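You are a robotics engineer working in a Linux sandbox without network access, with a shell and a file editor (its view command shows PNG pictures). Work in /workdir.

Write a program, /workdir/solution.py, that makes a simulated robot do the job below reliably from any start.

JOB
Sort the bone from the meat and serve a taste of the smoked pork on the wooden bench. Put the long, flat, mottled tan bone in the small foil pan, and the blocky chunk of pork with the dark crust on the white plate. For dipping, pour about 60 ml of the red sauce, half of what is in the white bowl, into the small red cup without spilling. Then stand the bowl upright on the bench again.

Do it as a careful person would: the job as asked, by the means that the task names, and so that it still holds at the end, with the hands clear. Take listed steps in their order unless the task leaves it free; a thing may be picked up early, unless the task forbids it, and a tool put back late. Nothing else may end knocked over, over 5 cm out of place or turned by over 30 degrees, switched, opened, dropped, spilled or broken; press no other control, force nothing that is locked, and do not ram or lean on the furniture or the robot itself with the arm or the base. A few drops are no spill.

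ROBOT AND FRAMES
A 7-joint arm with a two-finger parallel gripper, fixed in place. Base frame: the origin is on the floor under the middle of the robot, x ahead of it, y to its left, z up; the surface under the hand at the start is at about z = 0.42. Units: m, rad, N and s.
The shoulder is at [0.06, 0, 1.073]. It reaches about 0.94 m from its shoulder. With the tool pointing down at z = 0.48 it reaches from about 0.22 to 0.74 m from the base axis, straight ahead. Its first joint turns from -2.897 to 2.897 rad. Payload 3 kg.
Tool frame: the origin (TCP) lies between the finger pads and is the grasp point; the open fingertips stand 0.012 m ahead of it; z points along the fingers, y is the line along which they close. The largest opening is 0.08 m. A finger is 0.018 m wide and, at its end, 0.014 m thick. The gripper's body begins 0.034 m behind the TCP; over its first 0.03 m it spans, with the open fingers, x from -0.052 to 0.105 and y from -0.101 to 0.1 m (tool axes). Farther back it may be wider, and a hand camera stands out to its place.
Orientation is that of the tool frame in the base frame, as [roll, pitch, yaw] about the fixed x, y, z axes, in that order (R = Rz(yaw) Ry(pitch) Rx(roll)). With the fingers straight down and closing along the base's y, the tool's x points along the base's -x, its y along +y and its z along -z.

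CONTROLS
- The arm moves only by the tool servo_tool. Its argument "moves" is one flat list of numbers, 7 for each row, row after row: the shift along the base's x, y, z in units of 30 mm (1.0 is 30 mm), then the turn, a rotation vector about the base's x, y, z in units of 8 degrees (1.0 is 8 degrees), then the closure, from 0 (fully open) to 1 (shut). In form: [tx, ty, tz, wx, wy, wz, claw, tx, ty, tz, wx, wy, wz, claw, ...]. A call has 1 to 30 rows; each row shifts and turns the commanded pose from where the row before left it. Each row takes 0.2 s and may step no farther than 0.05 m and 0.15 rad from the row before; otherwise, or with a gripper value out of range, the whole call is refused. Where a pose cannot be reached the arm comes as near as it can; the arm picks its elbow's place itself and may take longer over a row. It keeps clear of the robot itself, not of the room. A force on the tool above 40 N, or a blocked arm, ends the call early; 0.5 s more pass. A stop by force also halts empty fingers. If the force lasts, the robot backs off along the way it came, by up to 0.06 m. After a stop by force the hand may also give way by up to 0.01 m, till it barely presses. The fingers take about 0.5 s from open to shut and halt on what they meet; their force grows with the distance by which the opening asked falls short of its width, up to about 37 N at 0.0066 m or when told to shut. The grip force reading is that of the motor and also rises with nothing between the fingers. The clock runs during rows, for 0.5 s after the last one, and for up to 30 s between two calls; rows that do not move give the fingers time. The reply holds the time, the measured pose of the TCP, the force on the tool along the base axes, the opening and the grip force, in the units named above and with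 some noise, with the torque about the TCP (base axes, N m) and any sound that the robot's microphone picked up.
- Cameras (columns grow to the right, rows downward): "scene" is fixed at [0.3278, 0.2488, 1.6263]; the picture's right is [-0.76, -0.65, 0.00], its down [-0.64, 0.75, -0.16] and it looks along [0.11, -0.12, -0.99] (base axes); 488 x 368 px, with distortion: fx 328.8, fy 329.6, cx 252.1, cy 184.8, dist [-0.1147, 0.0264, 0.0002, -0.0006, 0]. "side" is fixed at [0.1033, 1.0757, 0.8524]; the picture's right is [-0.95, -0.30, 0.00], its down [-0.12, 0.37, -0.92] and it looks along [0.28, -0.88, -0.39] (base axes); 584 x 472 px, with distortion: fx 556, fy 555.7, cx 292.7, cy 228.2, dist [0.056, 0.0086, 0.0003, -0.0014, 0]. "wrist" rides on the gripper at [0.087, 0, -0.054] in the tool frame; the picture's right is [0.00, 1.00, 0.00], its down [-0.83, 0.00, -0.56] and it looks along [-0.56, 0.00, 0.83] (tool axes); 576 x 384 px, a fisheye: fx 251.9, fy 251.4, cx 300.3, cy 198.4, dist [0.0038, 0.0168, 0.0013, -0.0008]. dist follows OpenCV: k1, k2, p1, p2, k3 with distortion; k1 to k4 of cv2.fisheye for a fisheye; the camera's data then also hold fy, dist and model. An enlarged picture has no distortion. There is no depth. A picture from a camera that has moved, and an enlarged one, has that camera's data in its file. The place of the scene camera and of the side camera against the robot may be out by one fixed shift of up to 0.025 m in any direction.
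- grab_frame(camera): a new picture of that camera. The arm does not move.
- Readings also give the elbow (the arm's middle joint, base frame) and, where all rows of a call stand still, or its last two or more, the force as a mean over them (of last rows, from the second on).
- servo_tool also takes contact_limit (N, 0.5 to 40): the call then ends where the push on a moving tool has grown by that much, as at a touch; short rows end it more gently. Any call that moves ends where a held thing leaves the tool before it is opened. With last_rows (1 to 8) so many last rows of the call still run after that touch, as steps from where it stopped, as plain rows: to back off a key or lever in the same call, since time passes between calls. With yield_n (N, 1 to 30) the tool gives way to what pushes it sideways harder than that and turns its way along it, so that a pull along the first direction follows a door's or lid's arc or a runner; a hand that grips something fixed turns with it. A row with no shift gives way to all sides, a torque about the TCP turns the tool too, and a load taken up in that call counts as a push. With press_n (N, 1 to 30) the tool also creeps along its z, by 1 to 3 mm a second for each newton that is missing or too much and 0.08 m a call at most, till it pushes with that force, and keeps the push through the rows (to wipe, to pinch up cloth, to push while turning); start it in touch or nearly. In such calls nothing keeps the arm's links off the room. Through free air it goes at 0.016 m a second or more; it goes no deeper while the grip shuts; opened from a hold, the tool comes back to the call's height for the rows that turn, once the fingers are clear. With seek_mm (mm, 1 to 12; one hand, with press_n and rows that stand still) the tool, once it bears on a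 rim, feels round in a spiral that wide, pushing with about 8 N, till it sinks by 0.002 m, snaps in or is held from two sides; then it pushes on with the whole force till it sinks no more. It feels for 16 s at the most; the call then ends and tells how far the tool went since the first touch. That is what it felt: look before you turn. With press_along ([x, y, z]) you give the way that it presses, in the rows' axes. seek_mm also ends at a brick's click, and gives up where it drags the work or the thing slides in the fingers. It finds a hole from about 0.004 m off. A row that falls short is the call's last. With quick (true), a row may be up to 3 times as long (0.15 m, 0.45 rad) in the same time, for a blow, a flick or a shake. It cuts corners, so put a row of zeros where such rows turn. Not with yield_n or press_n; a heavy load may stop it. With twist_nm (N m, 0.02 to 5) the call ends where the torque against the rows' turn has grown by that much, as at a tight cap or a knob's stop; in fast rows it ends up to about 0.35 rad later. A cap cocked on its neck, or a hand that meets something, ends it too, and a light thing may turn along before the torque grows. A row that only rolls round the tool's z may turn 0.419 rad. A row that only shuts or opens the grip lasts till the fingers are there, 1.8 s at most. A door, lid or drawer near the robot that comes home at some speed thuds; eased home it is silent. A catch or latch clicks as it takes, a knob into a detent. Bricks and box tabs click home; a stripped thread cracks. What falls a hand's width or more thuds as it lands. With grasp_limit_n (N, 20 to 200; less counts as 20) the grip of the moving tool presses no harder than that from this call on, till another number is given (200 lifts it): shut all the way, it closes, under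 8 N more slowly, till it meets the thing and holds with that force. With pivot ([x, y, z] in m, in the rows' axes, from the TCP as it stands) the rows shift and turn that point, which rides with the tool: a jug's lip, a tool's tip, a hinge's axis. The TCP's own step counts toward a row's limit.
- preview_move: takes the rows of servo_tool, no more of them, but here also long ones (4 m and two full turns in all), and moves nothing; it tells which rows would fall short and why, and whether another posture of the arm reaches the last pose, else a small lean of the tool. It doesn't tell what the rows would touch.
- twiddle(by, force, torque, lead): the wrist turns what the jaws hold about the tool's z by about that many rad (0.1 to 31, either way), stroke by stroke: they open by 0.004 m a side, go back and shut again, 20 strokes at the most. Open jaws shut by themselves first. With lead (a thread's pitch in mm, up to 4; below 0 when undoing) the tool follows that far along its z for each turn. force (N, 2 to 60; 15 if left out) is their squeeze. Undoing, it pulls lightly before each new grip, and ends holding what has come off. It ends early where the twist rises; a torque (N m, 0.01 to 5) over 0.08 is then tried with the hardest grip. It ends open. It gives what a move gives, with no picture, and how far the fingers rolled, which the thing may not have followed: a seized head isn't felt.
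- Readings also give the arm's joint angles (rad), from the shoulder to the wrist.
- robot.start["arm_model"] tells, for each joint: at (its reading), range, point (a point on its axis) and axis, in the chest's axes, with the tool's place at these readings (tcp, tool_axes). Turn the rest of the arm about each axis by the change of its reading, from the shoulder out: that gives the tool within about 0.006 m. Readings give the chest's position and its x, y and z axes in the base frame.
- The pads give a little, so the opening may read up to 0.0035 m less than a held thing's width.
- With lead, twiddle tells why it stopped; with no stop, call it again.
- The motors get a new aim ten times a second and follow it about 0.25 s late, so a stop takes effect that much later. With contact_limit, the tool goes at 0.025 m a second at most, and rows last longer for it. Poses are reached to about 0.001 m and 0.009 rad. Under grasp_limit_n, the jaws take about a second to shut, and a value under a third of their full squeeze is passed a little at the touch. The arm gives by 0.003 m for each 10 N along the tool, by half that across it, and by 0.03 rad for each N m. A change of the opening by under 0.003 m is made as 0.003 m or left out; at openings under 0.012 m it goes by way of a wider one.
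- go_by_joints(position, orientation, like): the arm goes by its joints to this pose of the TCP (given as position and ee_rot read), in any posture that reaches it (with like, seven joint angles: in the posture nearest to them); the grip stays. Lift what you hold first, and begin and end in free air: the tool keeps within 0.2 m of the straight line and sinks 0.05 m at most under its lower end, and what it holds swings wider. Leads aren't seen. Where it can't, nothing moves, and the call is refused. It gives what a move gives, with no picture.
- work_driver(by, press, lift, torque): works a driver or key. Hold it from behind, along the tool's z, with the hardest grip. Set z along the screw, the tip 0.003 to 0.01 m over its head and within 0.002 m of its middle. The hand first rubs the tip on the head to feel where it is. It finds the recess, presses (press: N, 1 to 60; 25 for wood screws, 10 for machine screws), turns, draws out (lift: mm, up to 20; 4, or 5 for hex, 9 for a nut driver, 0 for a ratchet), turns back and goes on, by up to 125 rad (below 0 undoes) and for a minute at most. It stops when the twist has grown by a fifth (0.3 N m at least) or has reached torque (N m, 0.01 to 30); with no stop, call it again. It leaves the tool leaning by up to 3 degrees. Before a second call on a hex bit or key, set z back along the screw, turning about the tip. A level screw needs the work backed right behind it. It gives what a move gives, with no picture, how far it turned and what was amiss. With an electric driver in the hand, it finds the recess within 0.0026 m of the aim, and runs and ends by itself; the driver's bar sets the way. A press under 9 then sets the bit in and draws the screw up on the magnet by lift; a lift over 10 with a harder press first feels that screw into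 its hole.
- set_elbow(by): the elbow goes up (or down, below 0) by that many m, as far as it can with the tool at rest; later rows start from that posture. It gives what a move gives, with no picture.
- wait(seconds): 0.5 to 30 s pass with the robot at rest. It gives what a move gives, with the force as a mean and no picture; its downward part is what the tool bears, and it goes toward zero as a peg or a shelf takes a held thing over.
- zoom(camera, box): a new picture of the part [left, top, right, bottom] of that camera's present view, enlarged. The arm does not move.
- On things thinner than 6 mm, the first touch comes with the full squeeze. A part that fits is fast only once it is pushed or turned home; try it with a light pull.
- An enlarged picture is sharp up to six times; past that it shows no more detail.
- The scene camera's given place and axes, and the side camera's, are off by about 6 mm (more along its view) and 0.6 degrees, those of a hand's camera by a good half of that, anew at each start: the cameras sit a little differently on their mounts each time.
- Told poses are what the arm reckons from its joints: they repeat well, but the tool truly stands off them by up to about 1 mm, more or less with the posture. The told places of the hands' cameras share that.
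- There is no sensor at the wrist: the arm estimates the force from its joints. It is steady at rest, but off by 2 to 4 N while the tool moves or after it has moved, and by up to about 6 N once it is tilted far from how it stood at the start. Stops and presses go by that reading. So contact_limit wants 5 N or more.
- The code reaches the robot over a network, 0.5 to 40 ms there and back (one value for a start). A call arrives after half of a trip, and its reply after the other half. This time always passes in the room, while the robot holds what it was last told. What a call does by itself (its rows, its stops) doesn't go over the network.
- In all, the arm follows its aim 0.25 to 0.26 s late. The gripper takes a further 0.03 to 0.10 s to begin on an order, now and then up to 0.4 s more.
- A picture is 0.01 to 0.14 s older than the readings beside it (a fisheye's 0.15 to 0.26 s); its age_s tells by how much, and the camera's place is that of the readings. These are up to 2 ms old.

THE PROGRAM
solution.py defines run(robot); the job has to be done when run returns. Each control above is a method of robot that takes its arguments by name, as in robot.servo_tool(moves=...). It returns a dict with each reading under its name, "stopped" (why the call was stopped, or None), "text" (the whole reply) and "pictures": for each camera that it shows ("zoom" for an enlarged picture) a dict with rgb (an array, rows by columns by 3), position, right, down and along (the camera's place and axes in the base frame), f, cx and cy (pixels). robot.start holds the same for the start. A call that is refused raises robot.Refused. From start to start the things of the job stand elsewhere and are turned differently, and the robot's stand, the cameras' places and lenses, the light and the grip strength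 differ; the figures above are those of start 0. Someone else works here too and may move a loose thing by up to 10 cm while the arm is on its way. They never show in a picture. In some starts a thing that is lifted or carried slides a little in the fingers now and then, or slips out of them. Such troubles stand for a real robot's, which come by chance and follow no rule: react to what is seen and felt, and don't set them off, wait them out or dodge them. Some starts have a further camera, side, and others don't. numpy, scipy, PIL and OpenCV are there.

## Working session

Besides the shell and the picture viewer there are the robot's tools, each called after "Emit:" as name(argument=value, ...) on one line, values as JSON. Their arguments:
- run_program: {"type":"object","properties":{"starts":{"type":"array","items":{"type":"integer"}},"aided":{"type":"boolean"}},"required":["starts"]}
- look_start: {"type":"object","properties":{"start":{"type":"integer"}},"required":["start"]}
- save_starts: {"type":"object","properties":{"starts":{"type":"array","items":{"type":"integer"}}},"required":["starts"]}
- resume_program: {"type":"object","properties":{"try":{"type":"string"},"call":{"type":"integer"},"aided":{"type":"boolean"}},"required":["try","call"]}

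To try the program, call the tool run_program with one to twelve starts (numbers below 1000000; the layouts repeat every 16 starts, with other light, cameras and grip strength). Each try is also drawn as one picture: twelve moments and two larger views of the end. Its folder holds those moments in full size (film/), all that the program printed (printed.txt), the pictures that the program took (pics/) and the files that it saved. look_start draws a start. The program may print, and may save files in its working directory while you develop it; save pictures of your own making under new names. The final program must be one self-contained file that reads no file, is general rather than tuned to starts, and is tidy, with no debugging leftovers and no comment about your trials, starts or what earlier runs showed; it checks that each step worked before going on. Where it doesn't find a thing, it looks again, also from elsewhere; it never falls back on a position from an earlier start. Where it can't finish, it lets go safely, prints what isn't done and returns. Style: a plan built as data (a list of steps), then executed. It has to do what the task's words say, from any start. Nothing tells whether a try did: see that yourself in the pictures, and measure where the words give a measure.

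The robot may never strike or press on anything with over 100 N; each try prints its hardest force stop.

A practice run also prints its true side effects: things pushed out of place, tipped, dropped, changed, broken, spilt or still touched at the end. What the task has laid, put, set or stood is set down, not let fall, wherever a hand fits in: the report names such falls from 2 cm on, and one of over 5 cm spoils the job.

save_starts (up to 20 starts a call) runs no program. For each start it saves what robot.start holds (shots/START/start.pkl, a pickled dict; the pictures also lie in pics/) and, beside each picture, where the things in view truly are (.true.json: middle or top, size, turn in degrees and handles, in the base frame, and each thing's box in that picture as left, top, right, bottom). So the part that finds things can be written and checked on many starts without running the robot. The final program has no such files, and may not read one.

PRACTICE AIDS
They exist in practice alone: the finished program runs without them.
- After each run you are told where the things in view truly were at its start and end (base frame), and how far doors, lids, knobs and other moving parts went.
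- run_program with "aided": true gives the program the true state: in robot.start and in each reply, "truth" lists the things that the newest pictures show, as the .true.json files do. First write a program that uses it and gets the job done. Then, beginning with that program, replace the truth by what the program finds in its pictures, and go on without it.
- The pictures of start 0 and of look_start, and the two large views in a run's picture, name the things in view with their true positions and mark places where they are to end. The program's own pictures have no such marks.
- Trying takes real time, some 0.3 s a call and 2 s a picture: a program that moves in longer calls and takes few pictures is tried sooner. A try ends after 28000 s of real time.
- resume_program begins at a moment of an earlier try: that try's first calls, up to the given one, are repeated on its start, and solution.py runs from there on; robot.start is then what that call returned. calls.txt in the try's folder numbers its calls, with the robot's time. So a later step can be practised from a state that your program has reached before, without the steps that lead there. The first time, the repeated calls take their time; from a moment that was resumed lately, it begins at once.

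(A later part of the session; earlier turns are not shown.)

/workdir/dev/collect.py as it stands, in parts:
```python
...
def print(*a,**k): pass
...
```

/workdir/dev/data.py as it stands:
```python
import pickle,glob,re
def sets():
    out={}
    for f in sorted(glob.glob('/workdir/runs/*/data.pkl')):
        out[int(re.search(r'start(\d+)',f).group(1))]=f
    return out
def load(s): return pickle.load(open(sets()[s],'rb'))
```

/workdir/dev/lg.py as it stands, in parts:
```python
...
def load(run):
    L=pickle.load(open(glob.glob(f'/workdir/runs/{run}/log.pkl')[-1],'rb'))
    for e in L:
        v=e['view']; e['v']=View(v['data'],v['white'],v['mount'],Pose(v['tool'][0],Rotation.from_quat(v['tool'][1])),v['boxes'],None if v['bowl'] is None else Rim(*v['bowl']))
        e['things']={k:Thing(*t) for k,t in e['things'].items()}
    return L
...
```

```bash
cd /workdir && cat src/b_vision.py; cat dev/tail.py dev/ev8.py dev/fk.py dev/sum.sh
```

```text
# ---------------------------------------------------------------- pictures

def log_colour(rgb):
    """Red over green, green over blue and brightness, as logarithms."""
    logs = np.log(rgb.astype(np.float32) + 6)
    return np.stack([logs[..., 0] - logs[..., 1], logs[..., 1] - logs[..., 2], logs.mean(-1)], -1)


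def bench_colour(pictures):
    """The colour of the sunlit wood that fills most of the pictures."""
    pixels = np.concatenate([cv2.blur(p["rgb"], (3, 3))[:len(p["rgb"]) * 2 // 3:2, ::2].reshape(-1, 3) for p in pictures])
    colours = log_colour(pixels[pixels.sum(1) > 90])
    light = np.percentile(colours[:, 2], 70)
    return np.append(np.median(colours[np.abs(colours[:, 2] - light) < 0.2, :2], 0), light).astype(np.float32)


class Camera:
    """Projects points. The mount is a correction of the camera's told place, in its own axes."""

    def __init__(self, picture, mount=np.zeros(3)):
        self.data = picture
        self.axes = np.stack([picture["right"], picture["down"], picture["along"]], 1)
        self.position = picture["position"] + self.axes @ mount

    def project(self, points):
        """Columns, rows, and whether each point falls in the picture."""
        x, y, z = np.moveaxis((points - self.position) @ self.axes, -1, 0)
        off_axis = np.arctan2(np.hypot(x, y), z)
        model, k = self.data.get("model"), self.data.get("dist")
        if model == "fisheye":
            t = off_axis ** 2
            scale = off_axis * (1 + t * (k[0] + t * (k[1] + t * (k[2] + t * k[3])))) / (np.hypot(x, y) + 1e-9)
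            a, b, ahead = x * scale, y * scale, off_axis < 1.1
        else:
            a, b, ahead = x / np.maximum(z, 1e-3), y / np.maximum(z, 1e-3), off_axis < (0.85 if model else 1.12)
            if model:
                r = a * a + b * b
                gain = 1 + r * (k[0] + r * (k[1] + r * k[4]))
                a, b = (a * gain + 2 * k[2] * a * b + k[3] * (r + 2 * a * a),
                        b * gain + 2 * k[3] * a * b + k[2] * (r + 2 * b * b))
        column = self.data["cx"] + self.data["f"] * a
        row = self.data["cy"] + self.data.get("fy", self.data["f"]) * b
        rows, columns = self.data["rgb"].shape[:2]
        return column, row, ahead & (column > 1) & (row > 1) & (column < columns - 2) & (row < rows - 2)


class View(Camera):
    """A picture whose colours are measured against the bench's, without the parts that the hand and its load hide."""

    def __init__(self, picture, white, mount=np.zeros(3), tool=None, boxes=(), bowl=None):
        super().__init__(picture, mount)
        self.white, self.tool, self.boxes, self.bowl = white, tool, boxes, bowl

    def through(self, points, rim, radius):
        """Whether the lines of sight to the points pass through a disc."""
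        rays = points - self.position
        share = (rim.centre - self.position) @ rim.axis / (rays @ rim.axis + 1e-12)
        miss = np.linalg.norm(self.position + share[..., None] * rays - rim.centre, axis=-1)
        return (share > 0) & (share < 1) & (miss < radius)

    def clear(self, points):
        """Whether the lines of sight to the points miss the boxes of the tool frame and a held bowl."""
        free = np.ones(points.shape[:-1], bool)
        if self.tool is not None:
            eye = self.tool.R.inv().apply(self.position - self.tool.p)
            inverse = 1 / ((points - self.position) @ self.tool.R.as_matrix() + 1e-12)
            for low, high in self.boxes:
                one, other = (low - 0.002 - eye) * inverse, (high + 0.002 - eye) * inverse
                enter, leave = np.minimum(one, other).max(-1), np.maximum(one, other).min(-1)
                free &= (enter > leave) | (enter > 1) | (leave < 0)
        if self.bowl is not None:
            for height, radius in zip(*BOWL_OUTSIDE):
                free &= ~self.through(points, section(self.bowl, "bowl", height), radius + 0.002)
        return free

    def sample(self, points, blur=0.7):
        """Colours at a two-dimensional array of points, and whether each is seen."""
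        column, row, inside = self.project(points)
        smooth = cv2.GaussianBlur(self.data["rgb"].astype(np.float32), (0, 0), blur)
        colour = log_colour(cv2.remap(smooth, column.astype(np.float32), row.astype(np.float32), cv2.INTER_LINEAR))
        colour -= self.white
        colour[..., :2] -= 0.04 * np.clip(colour[..., 2:], -1, 0)  # shade is bluer than sunlight
        return colour, inside & self.clear(points)

    def pixels(self, length, point):
        return self.data["f"] * length / np.linalg.norm(point - self.position)


def evidence(colour, kind):
    """How well each colour fits a kind of surface, from 0 to 1."""
    a, b, light = np.moveaxis(colour, -1, 0)
    if kind == "red":
        return ramp(a - 1.3 * b, 0.14, 0.28) * ramp(a, 0.05, 0.12)
    if kind == "tan":
        return ramp(a + b, 0.05, 0.15) * ramp(a - b, 0.11, 0.06)
    if kind == "meat":
        return ramp(a + b, 0.16, 0.3) * ramp(b, 0.02, 0.07) * ramp(a - b, -0.015, 0.025) * ramp(a, 0.6, 0.45)
    if kind == "pork":
        return np.maximum(evidence(colour, "meat"), ramp(light, -0.55, -0.95) * (0.5 + 0.5 * ramp(a - b, 0.04, 0.08)))
    return ramp(a + b, -0.08, -0.2) * ramp(light, -0.9, -0.5)  # foil, which mirrors the sky


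class Layer:
    """A view laid flat on a level plane."""

    def __init__(self, view, xs, ys, z):
        self.step = xs[1] - xs[0]
        points = np.stack(np.broadcast_arrays(xs[:, None], ys[None, :], z), -1)
        blur = np.clip(0.5 * view.pixels(self.step, points[len(xs) // 2, len(ys) // 2]), 0.7, 4.0)
        self.colour, seen = view.sample(points, blur)
        self.bearing = np.arctan2(view.position[1] - points[..., 1], view.position[0] - points[..., 0])
        self.seen = cv2.erode(seen.astype(np.uint8), np.ones((3, 3), np.uint8)).astype(np.float32)
        dx, dy = np.gradient(self.colour * np.float32([1.5, 1.5, 1.0]), axis=(0, 1))
        strength = (dx * dx + dy * dy).sum(-1) + 0.04 ** 2
        self.edges = (dx * dx - dy * dy).sum(-1) / strength, 2 * (dx * dy).sum(-1) / strength

    def total(self, image, kernel):
        return cv2.filter2D((image * self.seen).astype(np.float32), -1, kernel.astype(np.float32),
                            borderType=cv2.BORDER_CONSTANT)

    def band(self, d, low, high):
        return ramp(d, low - self.step / 2, low + self.step / 2) * ramp(d, high + self.step / 2, high - self.step / 2)

    def cover(self, kernel):
        return self.total(1.0, kernel) / kernel.sum()

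    def mean(self, image, d, low, high):
        """The image's mean between two distances from an outline, for each place of the outline."""
        kernel = self.band(d, low, high)
        return self.total(image, kernel) / (kernel.sum() * np.maximum(self.cover(kernel), 0.3))

    def facing(self, image, d, low, high):
        """Like the mean, but the side of the outline that faces the camera counts for it and the far side against."""
        kernel = self.band(d, low, high)
        nx, ny = np.array(np.gradient(d, self.step)) * kernel / kernel.sum()
        return self.total(image * np.cos(self.bearing), nx) + self.total(image * np.sin(self.bearing), ny)

    def edge(self, d, inset):
        """How well the picture's edges follow an outline, and the part of the outline that is seen."""
        kernel = np.exp(-0.5 * ((d + inset) / max(0.6 * self.step, 0.0011)) ** 2)
        nx, ny = np.gradient(d, self.step)
        agree = self.total(self.edges[0], kernel * (nx * nx - ny * ny)) + self.total(self.edges[1], kernel * 2 * nx * ny)
        cover = self.cover(kernel)
        return np.maximum(agree, 0) / (kernel.sum() * np.maximum(cover, 0.4)), cover


def match(name, view, xs, ys, yaws, base):
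    """The thing's fit at each yaw and place, from 0 to 1, and how much of it the view would show there."""
    top = Layer(view, xs, ys, base + HEIGHT[name] - {"pork": 0.006, "bone": 0.005}.get(name, 0.0))
    size = {"pan": 0.14, "plate": 0.115, "bowl": 0.08, "bone": 0.09}.get(name, 0.058)
    grid = np.arange(-int(size / top.step), int(size / top.step) + 1) * top.step
    light = top.colour[..., 2]
    kind = evidence(top.colour, {"bone": "tan", "pan": "foil", "pork": "pork"}.get(name, "red"))
    if name == "pork":
        foot = Layer(view, xs, ys, base + 0.002)
        kind = np.minimum(kind, evidence(foot.colour, "pork"))
        top_meat, foot_meat = evidence(top.colour, "meat"), evidence(foot.colour, "meat")
    fits, covers = [], []
    for yaw in yaws:
        d = outline(name, grid[:, None], grid[None, :], yaw)
        edge, cover = top.edge(d, {"bowl": 0.001, "cup": 0.002}.get(name, 0.0))
        if name == "bowl":
            fit = edge * ramp(top.mean(kind, d, -1, -0.012), 0.04, 0.2)
        elif name == "cup":
            near_wall = top.mean(kind, d, -0.003, 0.006) + top.facing(kind, d, -0.003, 0.006)
            far_lining = top.mean(kind, d, -0.01, -0.005) - top.facing(kind, d, -0.01, -0.005)
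            fit = edge * ramp(near_wall - far_lining, 0.0, 0.2)
        elif name == "plate":
            fit = edge * ramp(top.mean(light, d, -0.014, -0.003) - top.mean(light, d, 0.003, 0.014), 0.08, 0.3)
        elif name == "pan":
            fit = edge * ramp(top.mean(kind, d, -0.01, 0.0) - top.mean(kind, d, 0.003, 0.012), 0.05, 0.4)
        elif name == "bone":
            fit = (top.mean(kind, d, -1, 0.0) - top.mean(kind, d, 0.002, 0.016)) * (0.8 + 0.2 * edge)
        else:
            body = top.mean(kind, d, -1, 0.0) - 0.7 * top.mean(kind, d, 0.002, 0.014)
            faces = (foot.facing(foot_meat, d, -0.007, 0.0) - foot.facing(foot_meat, d, 0.0, 0.007)
                     + top.facing(top_meat, d, 0.0, 0.007) - top.facing(top_meat, d, -0.007, 0.0))
            fit = np.maximum(body, 0) * (0.2 + 1.57 * np.maximum(faces, 0)) * (0.8 + 0.4 * edge) * ramp(foot.mean(foot_meat, d, -1, 0.0), 0.02, 0.1)
        fits.append(fit)
        covers.append(cover)
    return np.array(fits), np.array(covers)


def search(name, views, centre, reach, step, yaws, base):
    """The best place of a thing within the reach (along x and y) of the centre."""
    rim = {"pan": 0.14, "plate": 0.115}.get(name, 0.09)
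    pad = int(rim / step)
    xs, ys = (centre[k] + step * np.arange(-int(reach[k] / step) - pad, int(reach[k] / step) + pad + 1) for k in (0, 1))
    total, weights = 0.0, 0.0
    for view in views:
        fit, cover = match(name, view, xs, ys, yaws, base)
        aside = np.hypot(xs[:, None] - view.position[0], ys[None, :] - view.position[1]) / (view.position[2] - base)
        weight = ramp(cover, 0.15, 0.4) * (0.3 + 0.7 * cover) * ramp(aside, 3.0, 1.2)
        total, weights = total + weight * fit, weights + weight
    score = (total / np.maximum(weights, 0.55))[:, pad:-pad, pad:-pad]
    k, i, j = np.unravel_index(np.argmax(score), score.shape)
    return Thing(name, np.array([xs[pad + i], ys[pad + j]]), float(yaws[k]), base, float(score[k, i, j]))


def locate(name, views, centre, reach, base=BENCH):
    """A coarse search and then a fine one."""
    period, count = {"bone": (2 * np.pi, 36), "pan": (np.pi, 30), "pork": (np.pi / 2, 9)}.get(name, (0.0, 1))
    rough = search(name, views, centre, reach, 0.003 if name == "cup" else 0.004, np.arange(count) * period / count, base)
    yaws = rough.yaw + np.linspace(-1, 1, 11 if period else 1) * period / count
    if name == "bone":
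        yaws = np.concatenate([yaws, yaws + np.pi])
    step = 0.001 if len(views) == 1 else 0.002
    return search(name, views, rough.xy, (0.008, 0.008), step, yaws, base)


def rim_edges(name, rim, eye, angles):
    """The edges that show on a vessel's rim, as (points at each angle, whether each shows from the eye)."""
    everywhere = np.ones(len(angles), bool)
    if name == "cup":
        return [(circle(rim, CUP_LINING, angles), everywhere)]
    heights = np.linspace(0.009, HEIGHT["bowl"], 80)
    radii = np.polyval(np.polyfit(*np.array(BOWL_OUTSIDE)[:, 2:], 4), heights)
    wall = np.array([circle(section(rim, name, z), r, angles) for z, r in zip(heights, radii)])
    normals = circle(rim, 1.0, angles) - rim.centre - np.gradient(radii, heights)[:, None, None] * rim.axis
    facing = ((normals * (eye - wall)).sum(-1) > 0).sum(0)
    belly = wall[-np.maximum(facing, 1), np.arange(len(angles))]
    return [(wall[-1], everywhere), (circle(rim, INSIDE[name][1][-1], angles), facing > 0), (belly, facing > 25)]


def fit_rim(view, name, rim, shift, turn=0.0, pivot=None):
    """How well a vessel's rim can follow the picture's edges, from 0 to 1, and the pose at which it does.

    The search spreads by the shift along the pivot's axes and by the turn about them, and narrows from round to round.
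    """
    pivot = pivot or frame(rim.centre, 0.0)
    curves, shown = map(np.array, zip(*rim_edges(name, rim, view.position, np.linspace(0, 2 * np.pi, 120))))
    column, row, inside = view.project(curves)
    seen = shown & inside & view.clear(curves)
    if seen[0].mean() < 0.15:
        return 0.0, rim
    outward = np.arctan2(np.gradient(column, axis=1), -np.gradient(row, axis=1))[seen][:, None]
    points = carried(inverse(pivot), curves[seen])
    random = np.random.default_rng(0)
    mean, spread = np.zeros(6), np.diag(np.append(np.broadcast_to(shift, 3), np.broadcast_to(turn, 3)) ** 2 + 1e-14)
    for blur in (0.0016, 0.0008, 0.0004):
        sigma = max(view.pixels(blur, rim.centre), 0.8)
        slopes = np.gradient(cv2.GaussianBlur(log_colour(view.data["rgb"]) * np.float32(sigma), (0, 0), sigma), axis=(0, 1))
        for _ in range(6):
            trials = random.multivariate_normal(mean, spread, 600)
            column, row, _ = view.project(carried(compose(pivot, Pose(trials[:, :3], Rotation.from_rotvec(trials[:, 3:]))), points))
            dy, dx = (cv2.remap(s, column.astype(np.float32), row.astype(np.float32), cv2.INTER_LINEAR) for s in slopes)
            across, along = dx * np.cos(outward) + dy * np.sin(outward), dy * np.cos(outward) - dx * np.sin(outward)
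            contrast = across[..., 0] if name == "cup" else np.linalg.norm(across, axis=-1) - 2 * np.linalg.norm(along, axis=-1)
            contrast = np.maximum(contrast, 0)
            fits = (contrast / (contrast + 0.02)).mean(1)
            best = np.argsort(-fits)[:30]
            spread = 0.3 * spread + 0.7 * (trials[best] - mean).T @ (trials[best] - mean) / len(best)
            mean = trials[best].mean(0)
    moved = compose(compose(pivot, Pose(mean[:3], Rotation.from_rotvec(mean[3:]))), inverse(pivot))
    return float(fits.max()), Rim(moved.p + moved.R.apply(rim.centre), moved.R.apply(rim.axis))


def sauce_in(view, name, rim):
    """The ml in an upright vessel, from the height at which its wall gives way to the sauce; None if that isn't seen."""
    heights, radii = INSIDE[name]
    levels = np.arange(heights[0] - 0.002, BRIM[name] + 0.002, 0.0002)
    angles = np.linspace(0, 2 * np.pi, 240)
    wall = np.array([circle(section(rim, name, z), np.interp(z, heights, radii), angles) for z in levels])
    colour, seen = view.sample(wall, max(view.pixels(0.0003, rim.centre), 0.7))
    seen &= view.through(wall, rim, radii[-1] - 0.001)
    pale = cv2.blur(colour[..., 2] - 2 * (colour[..., 0] - colour[..., 1]), (1, 7))
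    rise, seen = np.clip(pale[10:] - pale[:-10], -0.6, 0.6), seen[10:] & seen[:-10]
    step = cv2.blur((rise * seen).sum(1) / np.maximum(seen.sum(1), 40), (1, 5)).ravel()
    return sauce_up_to(name, levels[5 + np.argmax(step)]) if step.max() > 0.15 else None


# ======== development logging
import pickle as _pk, time as _tm, traceback as _tb
_LOG=[]; _TXT=[]; _T={}
_N={'bone':'shoulder bone','pan':'small foil water pan','pork':'piece of pork','bowl':'sauce bowl','cup':'ramekin','plate':'side plate'}
_J=[None]
def _say(*a): _TXT.append(f"{_J[0].arm.state['t'] if _J[0] else 0:6.1f} "+' '.join(str(x) for x in a))
class _R:
    def __init__(s,r): s.r=r; s.start=r.start; s.Refused=r.Refused; s.n=0
    def __getattr__(s,k):
        def f(**kw):
            o=getattr(s.r,k)(**kw); s.n+=1
            for t in o.get('truth',[]): _T[t['name']]=t
            if k=='servo_tool':
                _TXT.append(f"   #{s.n} t{o['t']:.1f} n{len(kw['moves'])//7} p{o['position']} e{o['ee_rot']} F{o['force']} gap{o['finger_gap']} {o['finger_force']} {(o['stopped'] or '')[:110]} {[ (q,o[q]) for q in o if 'reach' in q]}")
            if k=='preview_move' and 'would fall short' in o: _TXT.append('   preview: '+str(o['would fall short'])[:170])
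            return o
        return f
_view=Job.view
def _v(self,picture):
    v=_view(self,picture)
    if not _LOG or _LOG[-1]['view']['data'] is not picture:
        _LOG.append(dict(call=self.robot.n,t=self.arm.state['t'],view=dict(data=picture,white=v.white,mount=self.mount,tool=(v.tool.p,v.tool.R.as_quat()),boxes=v.boxes,bowl=None if v.bowl is None else tuple(v.bowl)),truth=dict(_T),step=_S[-1],things={k:tuple(t) for k,t in self.things.items()}))
    return v
Job.view=_v
_S=['']
_locate=locate
def locate(name,views,centre,reach,base=BENCH):
    th=_locate(name,views,centre,reach,base); t=_T.get(_N[name]); e=''
    if t:
        per={'bone':360,'pan':180,'pork':90}.get(name)
        e=f"err {np.linalg.norm(th.xy-t['centre'][:2])*1e3:.0f}"+(f"/{wrap(np.degrees(th.yaw)-t['yaw'],per):+.0f}" if per else '')
    _say(f"see[{len(_LOG)-1}] {name} r{reach[0]} {np.round(th.xy,3)} {np.degrees(th.yaw):.0f} s{th.score:.2f}{'' if th.score>=SURE[name] else ' LOW'} z{views[0].tool.p[2]:.3f} {e}")
    return th
_fit=fit_rim
def fit_rim(view,name,rim,*a):
    q,r=_fit(view,name,rim,*a); t=_T.get(_N[name])
    _say(f"rim[{len(_LOG)-1}] {name} {np.round(r.centre,4)} moved {np.round((r.centre-rim.centre)*1e3,1)} tilt {np.degrees(np.arccos(np.clip(r.axis[2],-1,1))):.1f} (was {np.degrees(np.arccos(np.clip(rim.axis[2],-1,1))):.1f}) q{q:.2f}",(t['centre'],t['tilt']) if t else '')
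    return q,r
_si=sauce_in
def sauce_in(*a):
    r=_si(*a); _say('sauce',a[1],r); return r
def _wrap(f):
    def g(job,*a):
        _J[0]=job; _S.append(f.__name__+str(a)); _say('==',f.__name__,a)
        try: return f(job,*a)
        except Trouble as e: _say('TROUBLE',e); raise
        finally:
            if f.__name__=='calibrate': _say('mount',np.round(job.mount*1e3,1))
    return g
PLAN=[(t,[(_wrap(a[0]),*a[1:]) for a in acts]) for t,acts in PLAN]
_run=run
def run(robot):
    for t in robot.start.get('truth',[]): _T[t['name']]=t
    try: _run(_R(robot))
    except Exception: print(_tb.format_exc()[-700:])
    finally:
        open('log.txt','w').write('\n'.join(_TXT)+'\n'); _pk.dump(_LOG,open('log.pkl','wb'))
import sys,time;sys.path.insert(0,'dev')
import data,numpy as np
exec('\n'.join(open(f'src/{f}.py').read() for f in('a_geometry','b_vision','c_arm','d_planning')))
N={'bone':'shoulder bone','pan':'small foil water pan','pork':'piece of pork','bowl':'sauce bowl','cup':'ramekin','plate':'side plate'}
d=np.degrees
print('blocked',wrist_room(Pose(np.array([0.3254, 0.2261, 0.5617]),Rotation.from_euler('xyz',[-2.833, 0.014, -2.59]))),wrist_room(Pose(np.array([0.3096, 0.2307, 0.5497]),Rotation.from_euler('xyz',[-2.831, -0.021, -2.555]))))
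for s in range(16,32):
    T=data.load(s)[3][2]; th={n:Thing(n,np.array(T[N[n]]['centre'][:2]),np.radians(T[N[n]]['yaw']),BENCH,1) for n in N}
    o=[]
    van={n:wrist_room(Pose(polar(azimuth(t.xy),np.clip(extent(t.xy),.33,.68),.58),pointing_down(azimuth(t.xy)))) for n,t in th.items()}
    oth=[th['pan'],th['plate']]; now=Pose(at(th['bowl'].xy,.6),pointing_down(azimuth(th['bowl'].xy)))
    g,grip=bowl_grasps(th['bowl'],th['cup'],oth,now)[0]
    c,b=pour_ways(grip,th['cup'],oth)[0]
    ps=[pouring(grip,th['cup'],b,np.radians(t)) for t in (0,25,45)]
    bg=food_grasps(th['bone'],th['pan'],[th['pork'],th['bowl'],th['cup'],th['plate']],now,0)[0]
    print(s%16,'vant',f"{min(van.values()):.3f}",min(van,key=van.get),f"| bone {wrist_room(bg):.3f} al{(bg.p[:2]-th['bone'].xy)@toward(th['bone'].yaw)[:2]*1e3:.0f} | bowl {wrist_room(g):.3f} back {wrist_room(backed(g,.052)):.3f} tw{d(heading_of(g)-azimuth(g.p)):.0f} side{np.sign(grip.p[1]):.0f} | pour c{c:.3f}",np.round([wrist_room(p) for p in ps],3),f"tw{d(heading_of(ps[1])-azimuth(ps[1].p)):.0f}")
import numpy as np
from scipy.spatial.transform import Rotation
def fk(m,q):
    P=np.array(m['point']+[m['tcp']],float); A=np.array(m['axis'],float)
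    for k in range(7):
        R=Rotation.from_rotvec(A[k]/np.linalg.norm(A[k])*(q[k]-m['at'][k])); P[k+1:]=P[k]+R.apply(P[k+1:]-P[k]); 
        if k<6: A[k+1:]=R.apply(A[k+1:])
    return P+[0,0,1.073],A
#!/bin/bash
for d in runs/$1_start*; do echo "${d#runs/}: $(grep ' sauce ' $d/log.txt | awk '{printf "%s %.0f; ", $3, $4}') tilt $(grep 'rim.*bowl' $d/log.txt | sed 's/.*tilt \([0-9.]*\).*/\1/' | sort -n | tail -1) LOW $(grep -c LOW $d/log.txt) prev $(grep -c preview $d/log.txt) mincup $(grep 'rim.*cup' $d/log.txt | sed 's/.* q\([0-9.]*\).*/\1/' | sort -n | head -1) $(grep TROUBLE $d/log.txt | tr '\n' ';')"; done
```

```bash
cd /workdir && cat runs/028_start70/printed.txt; wc -l runs/028_start70/log.txt; grep -n -i "short\|joint\|Trying" runs/028_start70/log.txt | cut -c1-330 | head -40
```

```text
Trying to put the bone in the foil pan: a move was stopped in row 5: the held thing left the tool.
While letting go: the bone slipped out of the fingers.
Trying to put the bone in the foil pan: a move was stopped in row 7: the held thing left the tool.
While letting go: the bone slipped out of the fingers.
Trying to put the pork on the plate: a move was stopped in row 9: the held thing left the tool.
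While letting go: the pork slipped out of the fingers.
Trying to pour the sauce and stand the bowl: the arm fell short of a pose.
Trying to pour the sauce and stand the bowl: the arm fell short of a pose.
Trying to pour the sauce and stand the bowl: the arm fell short of a pose.
Trying to pour the sauce and stand the bowl: the arm fell short of a pose.
Trying to pour the sauce and stand the bowl: the arm fell short of a pose.
Not done: pour the sauce and stand the bowl.
479 runs/028_start70/log.txt
218: 365.5 TROUBLE the arm fell short of a pose
296: 540.5 TROUBLE the arm fell short of a pose
351: 683.2 TROUBLE the arm fell short of a pose
405:   #337 t825.8 n14 p[0.3787, -0.0813, 0.6201] e[-2.817, -0.053, -2.597] F[0.8, 0.0, -4.4] gap0.0038 40.7  [('out of reach, approached as far as the arm can', 'row 1 (row 1: joint 6 at its end (1 is at the shoulder); short by 0.013 m and 0.087 rad)')]
406: 825.8 TROUBLE the arm fell short of a pose
460: 967.8 TROUBLE the arm fell short of a pose
```

```bash
cd /workdir && sed -n 170,232p runs/028_start70/log.txt | cut -c1-260; echo ......; sed -n 275,300p runs/028_start70/log.txt | cut -c1-260; python3 - <<'P'
import pickle
s=pickle.load(open('shots/0/start.pkl','rb')); print(s['arm_model']); print(s.keys())
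P
```

```text
   #159 t302.8 n30 p[0.3822, -0.0699, 0.6079] e[-2.817, -0.028, 2.732] F[0.1, 0.9, -3.6] gap0.0038 40.5  []
   #160 t306.9 n18 p[0.3798, -0.0803, 0.6102] e[-2.817, -0.023, 2.705] F[0.5, 1.0, -4.3] gap0.0038 40.5  []
 306.9 see[54] cup r0.12 [ 0.329 -0.067] 0 s0.72 z0.610 err 0
 306.9 rim[55] bowl [ 0.3475 -0.1396  0.6271] moved [ 0.3 -1.3 -0.3] tilt 0.5 (was 0.2) q0.81 ([0.349, -0.14, 0.596], 1)
 306.9 rim[55] bowl [ 0.3475 -0.1396  0.627 ] moved [-0. -0. -0.] tilt 0.4 (was 0.5) q0.81 ([0.349, -0.14, 0.596], 1)
 306.9 rim[55] bowl [ 0.3475 -0.1396  0.6271] moved [-0.  0. -0.] tilt 0.4 (was 0.5) q0.81 ([0.349, -0.14, 0.596], 1)
 306.9 rim[55] bowl [ 0.3475 -0.1396  0.6271] moved [ 0.  0. -0.] tilt 0.4 (was 0.5) q0.81 ([0.349, -0.14, 0.596], 1)
   #164 t314.4 n30 p[0.4148, -0.0661, 0.592] e[-2.832, -0.021, 2.458] F[0.1, 0.8, -4.1] gap0.0038 41.4  []
   #165 t320.9 n30 p[0.4772, -0.0402, 0.558] e[-2.822, -0.026, 1.999] F[0.7, 1.1, -3.3] gap0.0038 40.8  []
   #166 t326.1 n23 p[0.4992, -0.0314, 0.5473] e[-2.82, -0.026, 1.84] F[1.8, 1.0, -4.3] gap0.0038 41.0  []
 326.1 rim[56] bowl [ 0.4331 -0.0452  0.5643] moved [-0.   0.1  0.3] tilt 0.2 (was 0.3) q0.79 ([0.434, -0.046, 0.533], 1)
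 326.1 rim[56] bowl [ 0.4331 -0.0453  0.5643] moved [-0. -0.  0.] tilt 0.3 (was 0.2) q0.79 ([0.434, -0.046, 0.533], 1)
 326.1 rim[56] bowl [ 0.4331 -0.0453  0.5643] moved [-0. -0.  0.] tilt 0.2 (was 0.2) q0.79 ([0.434, -0.046, 0.533], 1)
 326.1 rim[56] bowl [ 0.4329 -0.0454  0.5641] moved [-0.2 -0.2 -0.1] tilt 0.2 (was 0.2) q0.78 ([0.434, -0.046, 0.533], 1)
   #168 t333.5 n30 p[0.4799, -0.0354, 0.55] e[3.108, 0.002, 1.845] F[-1.3, 0.8, -4.9] gap0.0038 40.9  []
   #169 t336.7 n13 p[0.4732, -0.0356, 0.5521] e[3.018, 0.005, 1.848] F[0.1, -0.4, -4.7] gap0.0038 40.5  []
 336.7 rim[57] bowl [ 0.4068 -0.0502  0.5383] moved [ 0.4 -0.4  0. ] tilt 25.3 (was 25.4) q0.72 ([0.42, -0.048, 0.51], 25)
 336.7 rim[57] bowl [ 0.4069 -0.0499  0.5387] moved [0.1 0.2 0.3] tilt 25.5 (was 25.3) q0.74 ([0.42, -0.048, 0.51], 25)
 336.7 rim[57] bowl [ 0.4083 -0.0544  0.5267] moved [  1.4  -4.5 -11.9] tilt 31.0 (was 25.5) q0.49 ([0.42, -0.048, 0.51], 25)
 336.7 rim[57] bowl [ 0.4069 -0.0499  0.5386] moved [ 0.   0.  -0.1] tilt 25.4 (was 25.5) q0.74 ([0.42, -0.048, 0.51], 25)
   #171 t340.1 n9 p[0.4693, -0.0375, 0.5594] e[2.939, 0.003, 1.845] F[0.7, 1.0, -6.4] gap0.0038 41.0  []
 340.1 rim[58] bowl [ 0.4038 -0.0514  0.5404] moved [-0.3 -0.1 -0.3] tilt 29.8 (was 30.0) q0.73 ([0.419, -0.049, 0.513], 29)
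 340.1 rim[58] bowl [ 0.4037 -0.0514  0.5403] moved [-0.1  0.1 -0.1] tilt 29.7 (was 29.8) q0.74 ([0.419, -0.049, 0.513], 29)
 340.1 rim[58] bowl [ 0.4039 -0.0513  0.5406] moved [0.1 0.1 0.3] tilt 29.8 (was 29.7) q0.74 ([0.419, -0.049, 0.513], 29)
 340.1 rim[58] bowl [ 0.4039 -0.0513  0.5407] moved [ 0.  -0.   0.1] tilt 29.9 (was 29.8) q0.74 ([0.419, -0.049, 0.513], 29)
 340.1 rim[58] cup [ 0.3282 -0.0664  0.4649] moved [-0.8  0.6 -1.1] tilt 0.0 (was 0.0) q0.59 ([0.329, -0.067, 0.443], 0)
   #173 t342.8 n6 p[0.4672, -0.0373, 0.5609] e[2.891, 0.014, 1.843] F[-0.2, 0.3, -5.7] gap0.0038 41.6  []
 342.8 rim[59] bowl [ 0.4027 -0.0509  0.5383] moved [-0.  -0.  -0.6] tilt 32.6 (was 32.6) q0.72 ([0.419, -0.048, 0.512], 32)
 342.8 rim[59] bowl [ 0.4027 -0.0509  0.5383] moved [0. 0. 0.] tilt 32.6 (was 32.6) q0.72 ([0.419, -0.048, 0.512], 32)
 342.8 rim[59] bowl [ 0.4028 -0.0509  0.5383] moved [0. 0. 0.] tilt 32.6 (was 32.6) q0.72 ([0.419, -0.048, 0.512], 32)
 342.8 rim[59] bowl [ 0.4027 -0.0509  0.5383] moved [-0.  0.  0.] tilt 32.6 (was 32.6) q0.72 ([0.419, -0.048, 0.512], 32)
 342.8 rim[59] cup [ 0.329  -0.0653  0.4653] moved [ 0.   1.7 -0.7] tilt 0.0 (was 0.0) q0.63 ([0.329, -0.067, 0.443], 0)
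   #175 t345.2 n5 p[0.4654, -0.0382, 0.5669] e[2.878, 0.005, 1.845] F[0.0, 0.9, -4.3] gap0.0038 41.0  []
 345.2 rim[60] bowl [ 0.401  -0.0514  0.5438] moved [-0.2  0.3  0.3] tilt 33.4 (was 33.3) q0.71 ([0.418, -0.049, 0.518], 33)
 345.2 rim[60] bowl [ 0.4009 -0.0515  0.5434] moved [-0.1 -0.1 -0.4] tilt 33.3 (was 33.4) q0.71 ([0.418, -0.049, 0.518], 33)
 345.2 rim[60] bowl [ 0.4009 -0.0515  0.5434] moved [-0.1 -0.1 -0.4] tilt 33.3 (was 33.4) q0.71 ([0.418, -0.049, 0.518], 33)
 345.2 rim[60] bowl [ 0.401  -0.0514  0.5438] moved [ 0. -0.  0.] tilt 33.5 (was 33.4) q0.71 ([0.418, -0.049, 0.518], 33)
 345.2 rim[60] cup [ 0.3288 -0.0653  0.4651] moved [-0.2  1.7 -0.9] tilt 0.0 (was 0.0) q0.64 ([0.329, -0.067, 0.443], 0)
   #177 t348.1 n7 p[0.4649, -0.0377, 0.5731] e[2.873, -0.004, 1.854] F[-0.2, 0.7, -7.5] gap0.0038 40.4  []
 348.1 rim[61] bowl [ 0.4009 -0.0514  0.5496] moved [ 0.2 -0.1 -0.1] tilt 33.5 (was 33.7) q0.71 ([0.418, -0.048, 0.524], 33)
 348.1 rim[61] bowl [ 0.4008 -0.0514  0.5496] moved [-0. -0. -0.] tilt 33.5 (was 33.5) q0.71 ([0.418, -0.048, 0.524], 33)
 348.1 rim[61] bowl [ 0.4009 -0.0517  0.5493] moved [ 0.1 -0.2 -0.3] tilt 33.4 (was 33.5) q0.71 ([0.418, -0.048, 0.524], 33)
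 348.1 rim[61] bowl [ 0.4008 -0.0514  0.5496] moved [-0.1  0.2  0.3] tilt 33.5 (was 33.4) q0.71 ([0.418, -0.048, 0.524], 33)
 348.1 rim[61] cup [ 0.3289 -0.0653  0.4653] moved [-0.1  1.7 -0.7] tilt 0.0 (was 0.0) q0.63 ([0.329, -0.067, 0.443], 0)
   #179 t351.7 n11 p[0.462, -0.0377, 0.5828] e[2.861, -0.031, 1.853] F[-0.2, 0.2, -4.3] gap0.0038 40.7  []
   #180 t355.9 n18 p[0.4736, -0.0359, 0.5527] e[3.016, -0.001, 1.846] F[-3.1, -0.5, -3.4] gap0.0038 40.5  []
   #181 t362.4 n30 p[0.4936, -0.0312, 0.5482] e[-2.92, -0.023, 1.843] F[-0.7, 0.6, -5.2] gap0.0038 41.0  []
   #182 t365.5 n13 p[0.4988, -0.0307, 0.5463] e[-2.826, -0.024, 1.84] F[-1.0, -1.0, -4.2] gap0.0038 40.9  []
 365.5 TROUBLE the arm fell short of a pose
   #184 t367.4 n2 p[0.4988, -0.0318, 0.5474] e[-2.826, -0.024, 1.84] F[-0.3, 0.1, -4.6] gap0.0038 41.0  []
   #185 t374.0 n30 p[0.4889, -0.0085, 0.5472] e[-2.826, -0.028, 1.995] F[0.1, -0.4, -2.2] gap0.0038 41.3  []
   #186 t380.5 n30 p[0.4638, 0.0469, 0.5467] e[-2.828, -0.023, 2.37] F[-0.6, -1.7, -2.3] gap0.0038 41.2  []
   #187 t387.0 n30 p[0.4338, 0.1171, 0.5478] e[-2.822, -0.025, 2.845] F[1.1, -1.8, -3.9] gap0.0038 41.1  []
   #188 t393.5 n30 p[0.4057, 0.1794, 0.5471] e[-2.826, -0.026, -3.004] F[2.4, 2.0, -5.2] gap0.0038 41.2  []
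   #189 t400.0 n30 p[0.3885, 0.218, 0.547] e[-2.833, -0.031, -2.75] F[0.8, 1.1, -4.1] gap0.0038 41.3  []
   #190 t403.2 n13 p[0.3877, 0.2228, 0.547] e[-2.824, -0.023, -2.724] F[0.8, -0.6, -4.7] gap0.0038 41.0  []
 403.2 rim[62] bowl [0.4107 0.1595 0.5636] moved [-0.8  0.1  0.1] tilt 0.2 (was 0.3) q0.64 ([0.412, 0.16, 0.532], 1)
 403.2 rim[62] bowl [0.4104 0.1597 0.5638] moved [-0.3  0.2  0.2] tilt 0.3 (was 0.2) q0.65 ([0.412, 0.16, 0.532], 1)
 403.2 rim[62] bowl [0.4104 0.1597 0.5638] moved [ 0. -0. -0.] tilt 0.3 (was 0.3) q0.65 ([0.412, 0.16, 0.532], 1)
 403.2 rim[62] bowl [0.4104 0.1597 0.5638] moved [0. 0. 0.] tilt 0.4 (was 0.3) q0.65 ([0.412, 0.16, 0.532], 1)
   #192 t404.9 n2 p[0.3878, 0.2223, 0.5453] e[-2.822, -0.03, -2.724] F[-0.4, 1.7, -4.3] gap0.0038 40.8  []
   #194 t411.6 n30 p[0.388, 0.2224, 0.4652] e[-2.822, -0.028, -2.724] F[0.5, -0.3, -4.0] gap0.0038 41.1 stopped in row 30: the force on the tool changed by as much as was asked; the commanded pose now lies on the r []
   #195 t414.0 n7 p[0.3883, 0.2222, 0.4655] e[-2.818, -0.026, -2.72] F[-0.2, 0.1, 0.0] gap0.0187 0.1  []
......
   #231 t508.2 n23 p[0.496, -0.019, 0.5462] e[-2.829, -0.01, 1.857] F[-2.6, 1.1, -3.0] gap0.0038 40.7  []
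 508.2 rim[74] bowl [ 0.4319 -0.0381  0.563 ] moved [ 0.1 -0.4  0.2] tilt 0.3 (was 0.4) q0.79 ([0.432, -0.039, 0.532], 1)
 508.2 rim[74] bowl [ 0.4319 -0.0381  0.563 ] moved [-0. -0. -0.] tilt 0.3 (was 0.3) q0.79 ([0.432, -0.039, 0.532], 1)
 508.2 rim[74] bowl [ 0.4319 -0.0381  0.563 ] moved [0. 0. 0.] tilt 0.3 (was 0.3) q0.79 ([0.432, -0.039, 0.532], 1)
 508.2 rim[74] bowl [ 0.4319 -0.0381  0.563 ] moved [-0.  0. -0.] tilt 0.3 (was 0.3) q0.79 ([0.432, -0.039, 0.532], 1)
   #233 t515.6 n30 p[0.4764, -0.0234, 0.5502] e[3.1, -0.005, 1.848] F[0.4, 0.2, -4.5] gap0.0038 40.8  []
   #234 t518.5 n12 p[0.4727, -0.0259, 0.5511] e[3.017, -0.005, 1.846] F[-0.9, -2.3, -4.0] gap0.0038 41.0  []
 518.5 rim[75] bowl [ 0.4072 -0.0446  0.5372] moved [-0.3 -0.3 -0.8] tilt 25.3 (was 25.3) q0.69 ([0.42, -0.042, 0.509], 25)
 518.5 rim[75] bowl [ 0.4072 -0.0446  0.5372] moved [ 0. -0. -0.] tilt 25.3 (was 25.3) q0.70 ([0.42, -0.042, 0.509], 25)
 518.5 rim[75] bowl [ 0.407  -0.0485  0.5219] moved [ -0.2  -3.9 -15.3] tilt 29.3 (was 25.3) q0.48 ([0.42, -0.042, 0.509], 25)
 518.5 rim[75] bowl [ 0.4072 -0.0446  0.5372] moved [-0. -0. -0.] tilt 25.3 (was 25.3) q0.70 ([0.42, -0.042, 0.509], 25)
   #236 t523.8 n20 p[0.4619, -0.027, 0.5712] e[2.871, -0.028, 1.859] F[-0.5, -0.5, -5.1] gap0.0038 40.9  []
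 523.8 rim[76] bowl [ 0.3993 -0.0448  0.548 ] moved [0.2 0.4 0.4] tilt 33.7 (was 33.7) q0.70 ([0.416, -0.041, 0.522], 33)
 523.8 rim[76] bowl [ 0.3993 -0.0448  0.548 ] moved [0.  0.  0.1] tilt 33.7 (was 33.7) q0.70 ([0.416, -0.041, 0.522], 33)
 523.8 rim[76] bowl [ 0.3993 -0.0447  0.5481] moved [-0.   0.1  0.1] tilt 33.7 (was 33.7) q0.70 ([0.416, -0.041, 0.522], 33)
 523.8 rim[76] bowl [ 0.3993 -0.0448  0.5481] moved [ 0.  -0.  -0.1] tilt 33.7 (was 33.7) q0.70 ([0.416, -0.041, 0.522], 33)
 523.8 rim[76] cup [ 0.3286 -0.0657  0.4651] moved [-1.4  0.3 -0.9] tilt 0.0 (was 0.0) q0.63 ([0.329, -0.067, 0.443], 0)
   #238 t527.1 n10 p[0.461, -0.0271, 0.5802] e[2.854, -0.047, 1.864] F[-0.6, 0.0, -3.8] gap0.0038 40.9  []
   #239 t531.1 n17 p[0.4717, -0.0254, 0.5515] e[3.023, -0.012, 1.853] F[0.3, 0.4, -4.6] gap0.0038 41.2  []
   #240 t537.6 n30 p[0.4919, -0.0201, 0.5474] e[-2.908, -0.003, 1.848] F[-0.9, -1.2, -3.8] gap0.0038 41.1  []
   #241 t540.5 n12 p[0.4952, -0.0187, 0.5462] e[-2.822, -0.01, 1.845] F[-0.5, 0.2, -3.5] gap0.0038 41.1  []
 540.5 TROUBLE the arm fell short of a pose
   #243 t542.4 n2 p[0.4952, -0.0187, 0.5462] e[-2.822, -0.01, 1.845] F[-0.5, 0.2, -3.5] gap0.0038 41.1  []
   #244 t549.0 n30 p[0.4844, 0.0034, 0.5456] e[-2.824, -0.008, 1.999] F[1.3, 0.9, -5.9] gap0.0038 40.8  []
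   #245 t555.5 n30 p[0.4614, 0.055, 0.5464] e[-2.822, -0.011, 2.379] F[0.0, -0.7, -4.8] gap0.0038 41.4  []
   #246 t562.0 n30 p[0.43, 0.1199, 0.5463] e[-2.824, -0.004, 2.845] F[1.0, -0.4, -4.4] gap0.0038 41.1  []
{'at': [-0.44628, 0.42743, 0.0, 2.59199, -0.00035, 0.12252, -0.44506], 'range': [[-2.86234, 2.86234], [-1.72788, 1.72788], [-2.86234, 2.86234], [0.10472, 3.03687], [-2.86234, 2.86234], [-0.57596, 3.12414], [-3.64774, 2.07694]], 'point': [[0.06, 0.0, 0.0], [0.06, 0.0, 0.0], [0.1782, -0.0565, 0.2876], [0.2459, -0.0889, 0.2534], [0.362, -0.1445, -0.1177], [0.362, -0.1445, -0.1177], [0.4413, -0.1824, -0.2247]], 'axis': [[0.0, 0.0, 1.0], [0.4317, 0.902, 0.0], [0.3739, -0.1789, 0.91], [0.4316, 0.9021, 0.0], [0.1099, -0.0526, -0.9925], [0.4313, 0.9022, 0.0], [-0.0003, 0.0001, -1.0]], 'slides': [False, False, False, False, False, False, False], 'tcp': [0.4413, -0.1824, -0.3247], 'tool_axes': [[-1.0, 0.0009, 0.0003], [0.0009, 1.0, 0.0001], [-0.0003, 0.0001, -1.0]]}
dict_keys(['stopped', 'text', 't', 'position', 'ee_rot', 'force', 'wrist_torque', 'finger_gap', 'finger_force', 'joint angles', 'elbow', 'chest position', 'chest axes', 'pictures', 'arm_model'])
```

```bash
cd /workdir && grep -n "joint" runs/028_start70/calls.txt | head -3; sed -n 150,185p runs/028_start70/calls.txt | cut -c1-200; python3 dev/ev8.py
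```

```text
150 257.5 s servo_tool
151 259.7 s servo_tool
152 262.8 s servo_tool
153 262.8 s grab_frame
154 270.1 s servo_tool
155 276.7 s servo_tool
156 283.2 s servo_tool
157 289.7 s servo_tool
158 296.2 s servo_tool
159 302.8 s servo_tool
160 306.9 s servo_tool
161 306.9 s grab_frame
162 307.0 s grab_frame
163 307.9 s preview_move
164 314.4 s servo_tool
165 320.9 s servo_tool
166 326.1 s servo_tool
167 326.1 s grab_frame
168 333.5 s servo_tool
169 336.7 s servo_tool
170 336.7 s grab_frame
171 340.1 s servo_tool
172 340.1 s grab_frame
173 342.8 s servo_tool
174 342.8 s grab_frame
175 345.2 s servo_tool
176 345.2 s grab_frame
177 348.1 s servo_tool
178 348.1 s grab_frame
179 351.7 s servo_tool
180 355.9 s servo_tool
181 362.4 s servo_tool
182 365.5 s servo_tool
183 366.5 s wait
184 367.4 s servo_tool
185 374.0 s servo_tool
blocked 0.07709371161866144 0.06686664304385531
0 vant 0.113 cup | bone 0.116 al-20 | bowl 0.179 back 0.179 tw-11 side-1 | pour c0.012 [0.139 0.119 0.107] tw-6
1 vant 0.123 bone | bone 0.117 al10 | bowl 0.229 back 0.232 tw-10 side-1 | pour c0.000 [0.198 0.169 0.146] tw-1
2 vant 0.128 bowl | bone 0.190 al20 | bowl 0.157 back 0.162 tw12 side1 | pour c0.000 [0.161 0.198 0.238] tw-0
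3 vant 0.204 bowl | bone 0.280 al-40 | bowl 0.169 back 0.166 tw-10 side-1 | pour c0.000 [0.228 0.242 0.258] tw1
4 vant 0.170 cup | bone 0.326 al-40 | bowl 0.240 back 0.245 tw-10 side-1 | pour c0.000 [0.218 0.179 0.164] tw1
5 vant 0.153 bowl | bone 0.211 al-40 | bowl 0.167 back 0.170 tw12 side1 | pour c0.000 [0.255 0.281 0.31 ] tw-3
6 vant 0.143 cup | bone 0.281 al40 | bowl 0.136 back 0.134 tw-10 side-1 | pour c0.068 [0.138 0.11  0.089] tw-28
7 vant 0.161 cup | bone 0.248 al-40 | bowl 0.265 back 0.272 tw9 side1 | pour c0.000 [0.14  0.144 0.153] tw5
8 vant 0.157 cup | bone 0.171 al-40 | bowl 0.177 back 0.177 tw-9 side-1 | pour c0.001 [0.153 0.15  0.151] tw-24
9 vant 0.147 bone | bone 0.102 al-40 | bowl 0.144 back 0.141 tw-10 side-1 | pour c0.000 [0.197 0.214 0.235] tw-0
10 vant 0.117 cup | bone 0.377 al40 | bowl 0.209 back 0.212 tw-10 side-1 | pour c0.007 [0.17  0.139 0.114] tw-3
11 vant 0.123 bone | bone 0.105 al10 | bowl 0.189 back 0.188 tw-10 side-1 | pour c0.003 [0.176 0.145 0.12 ] tw-3
12 vant 0.157 bone | bone 0.132 al40 | bowl 0.296 back 0.304 tw-28 side-1 | pour c0.000 [0.229 0.203 0.182] tw1
13 vant 0.178 bowl | bone 0.324 al-40 | bowl 0.145 back 0.143 tw-11 side-1 | pour c0.000 [0.263 0.295 0.329] tw3
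14 vant 0.132 bowl | bone 0.264 al40 | bowl 0.174 back 0.180 tw11 side1 | pour c0.000 [0.281 0.303 0.328] tw-3
15 vant 0.138 bone | bone 0.123 al10 | bowl 0.139 back 0.138 tw-12 side-1 | pour c0.000 [0.213 0.203 0.197] tw-1
```

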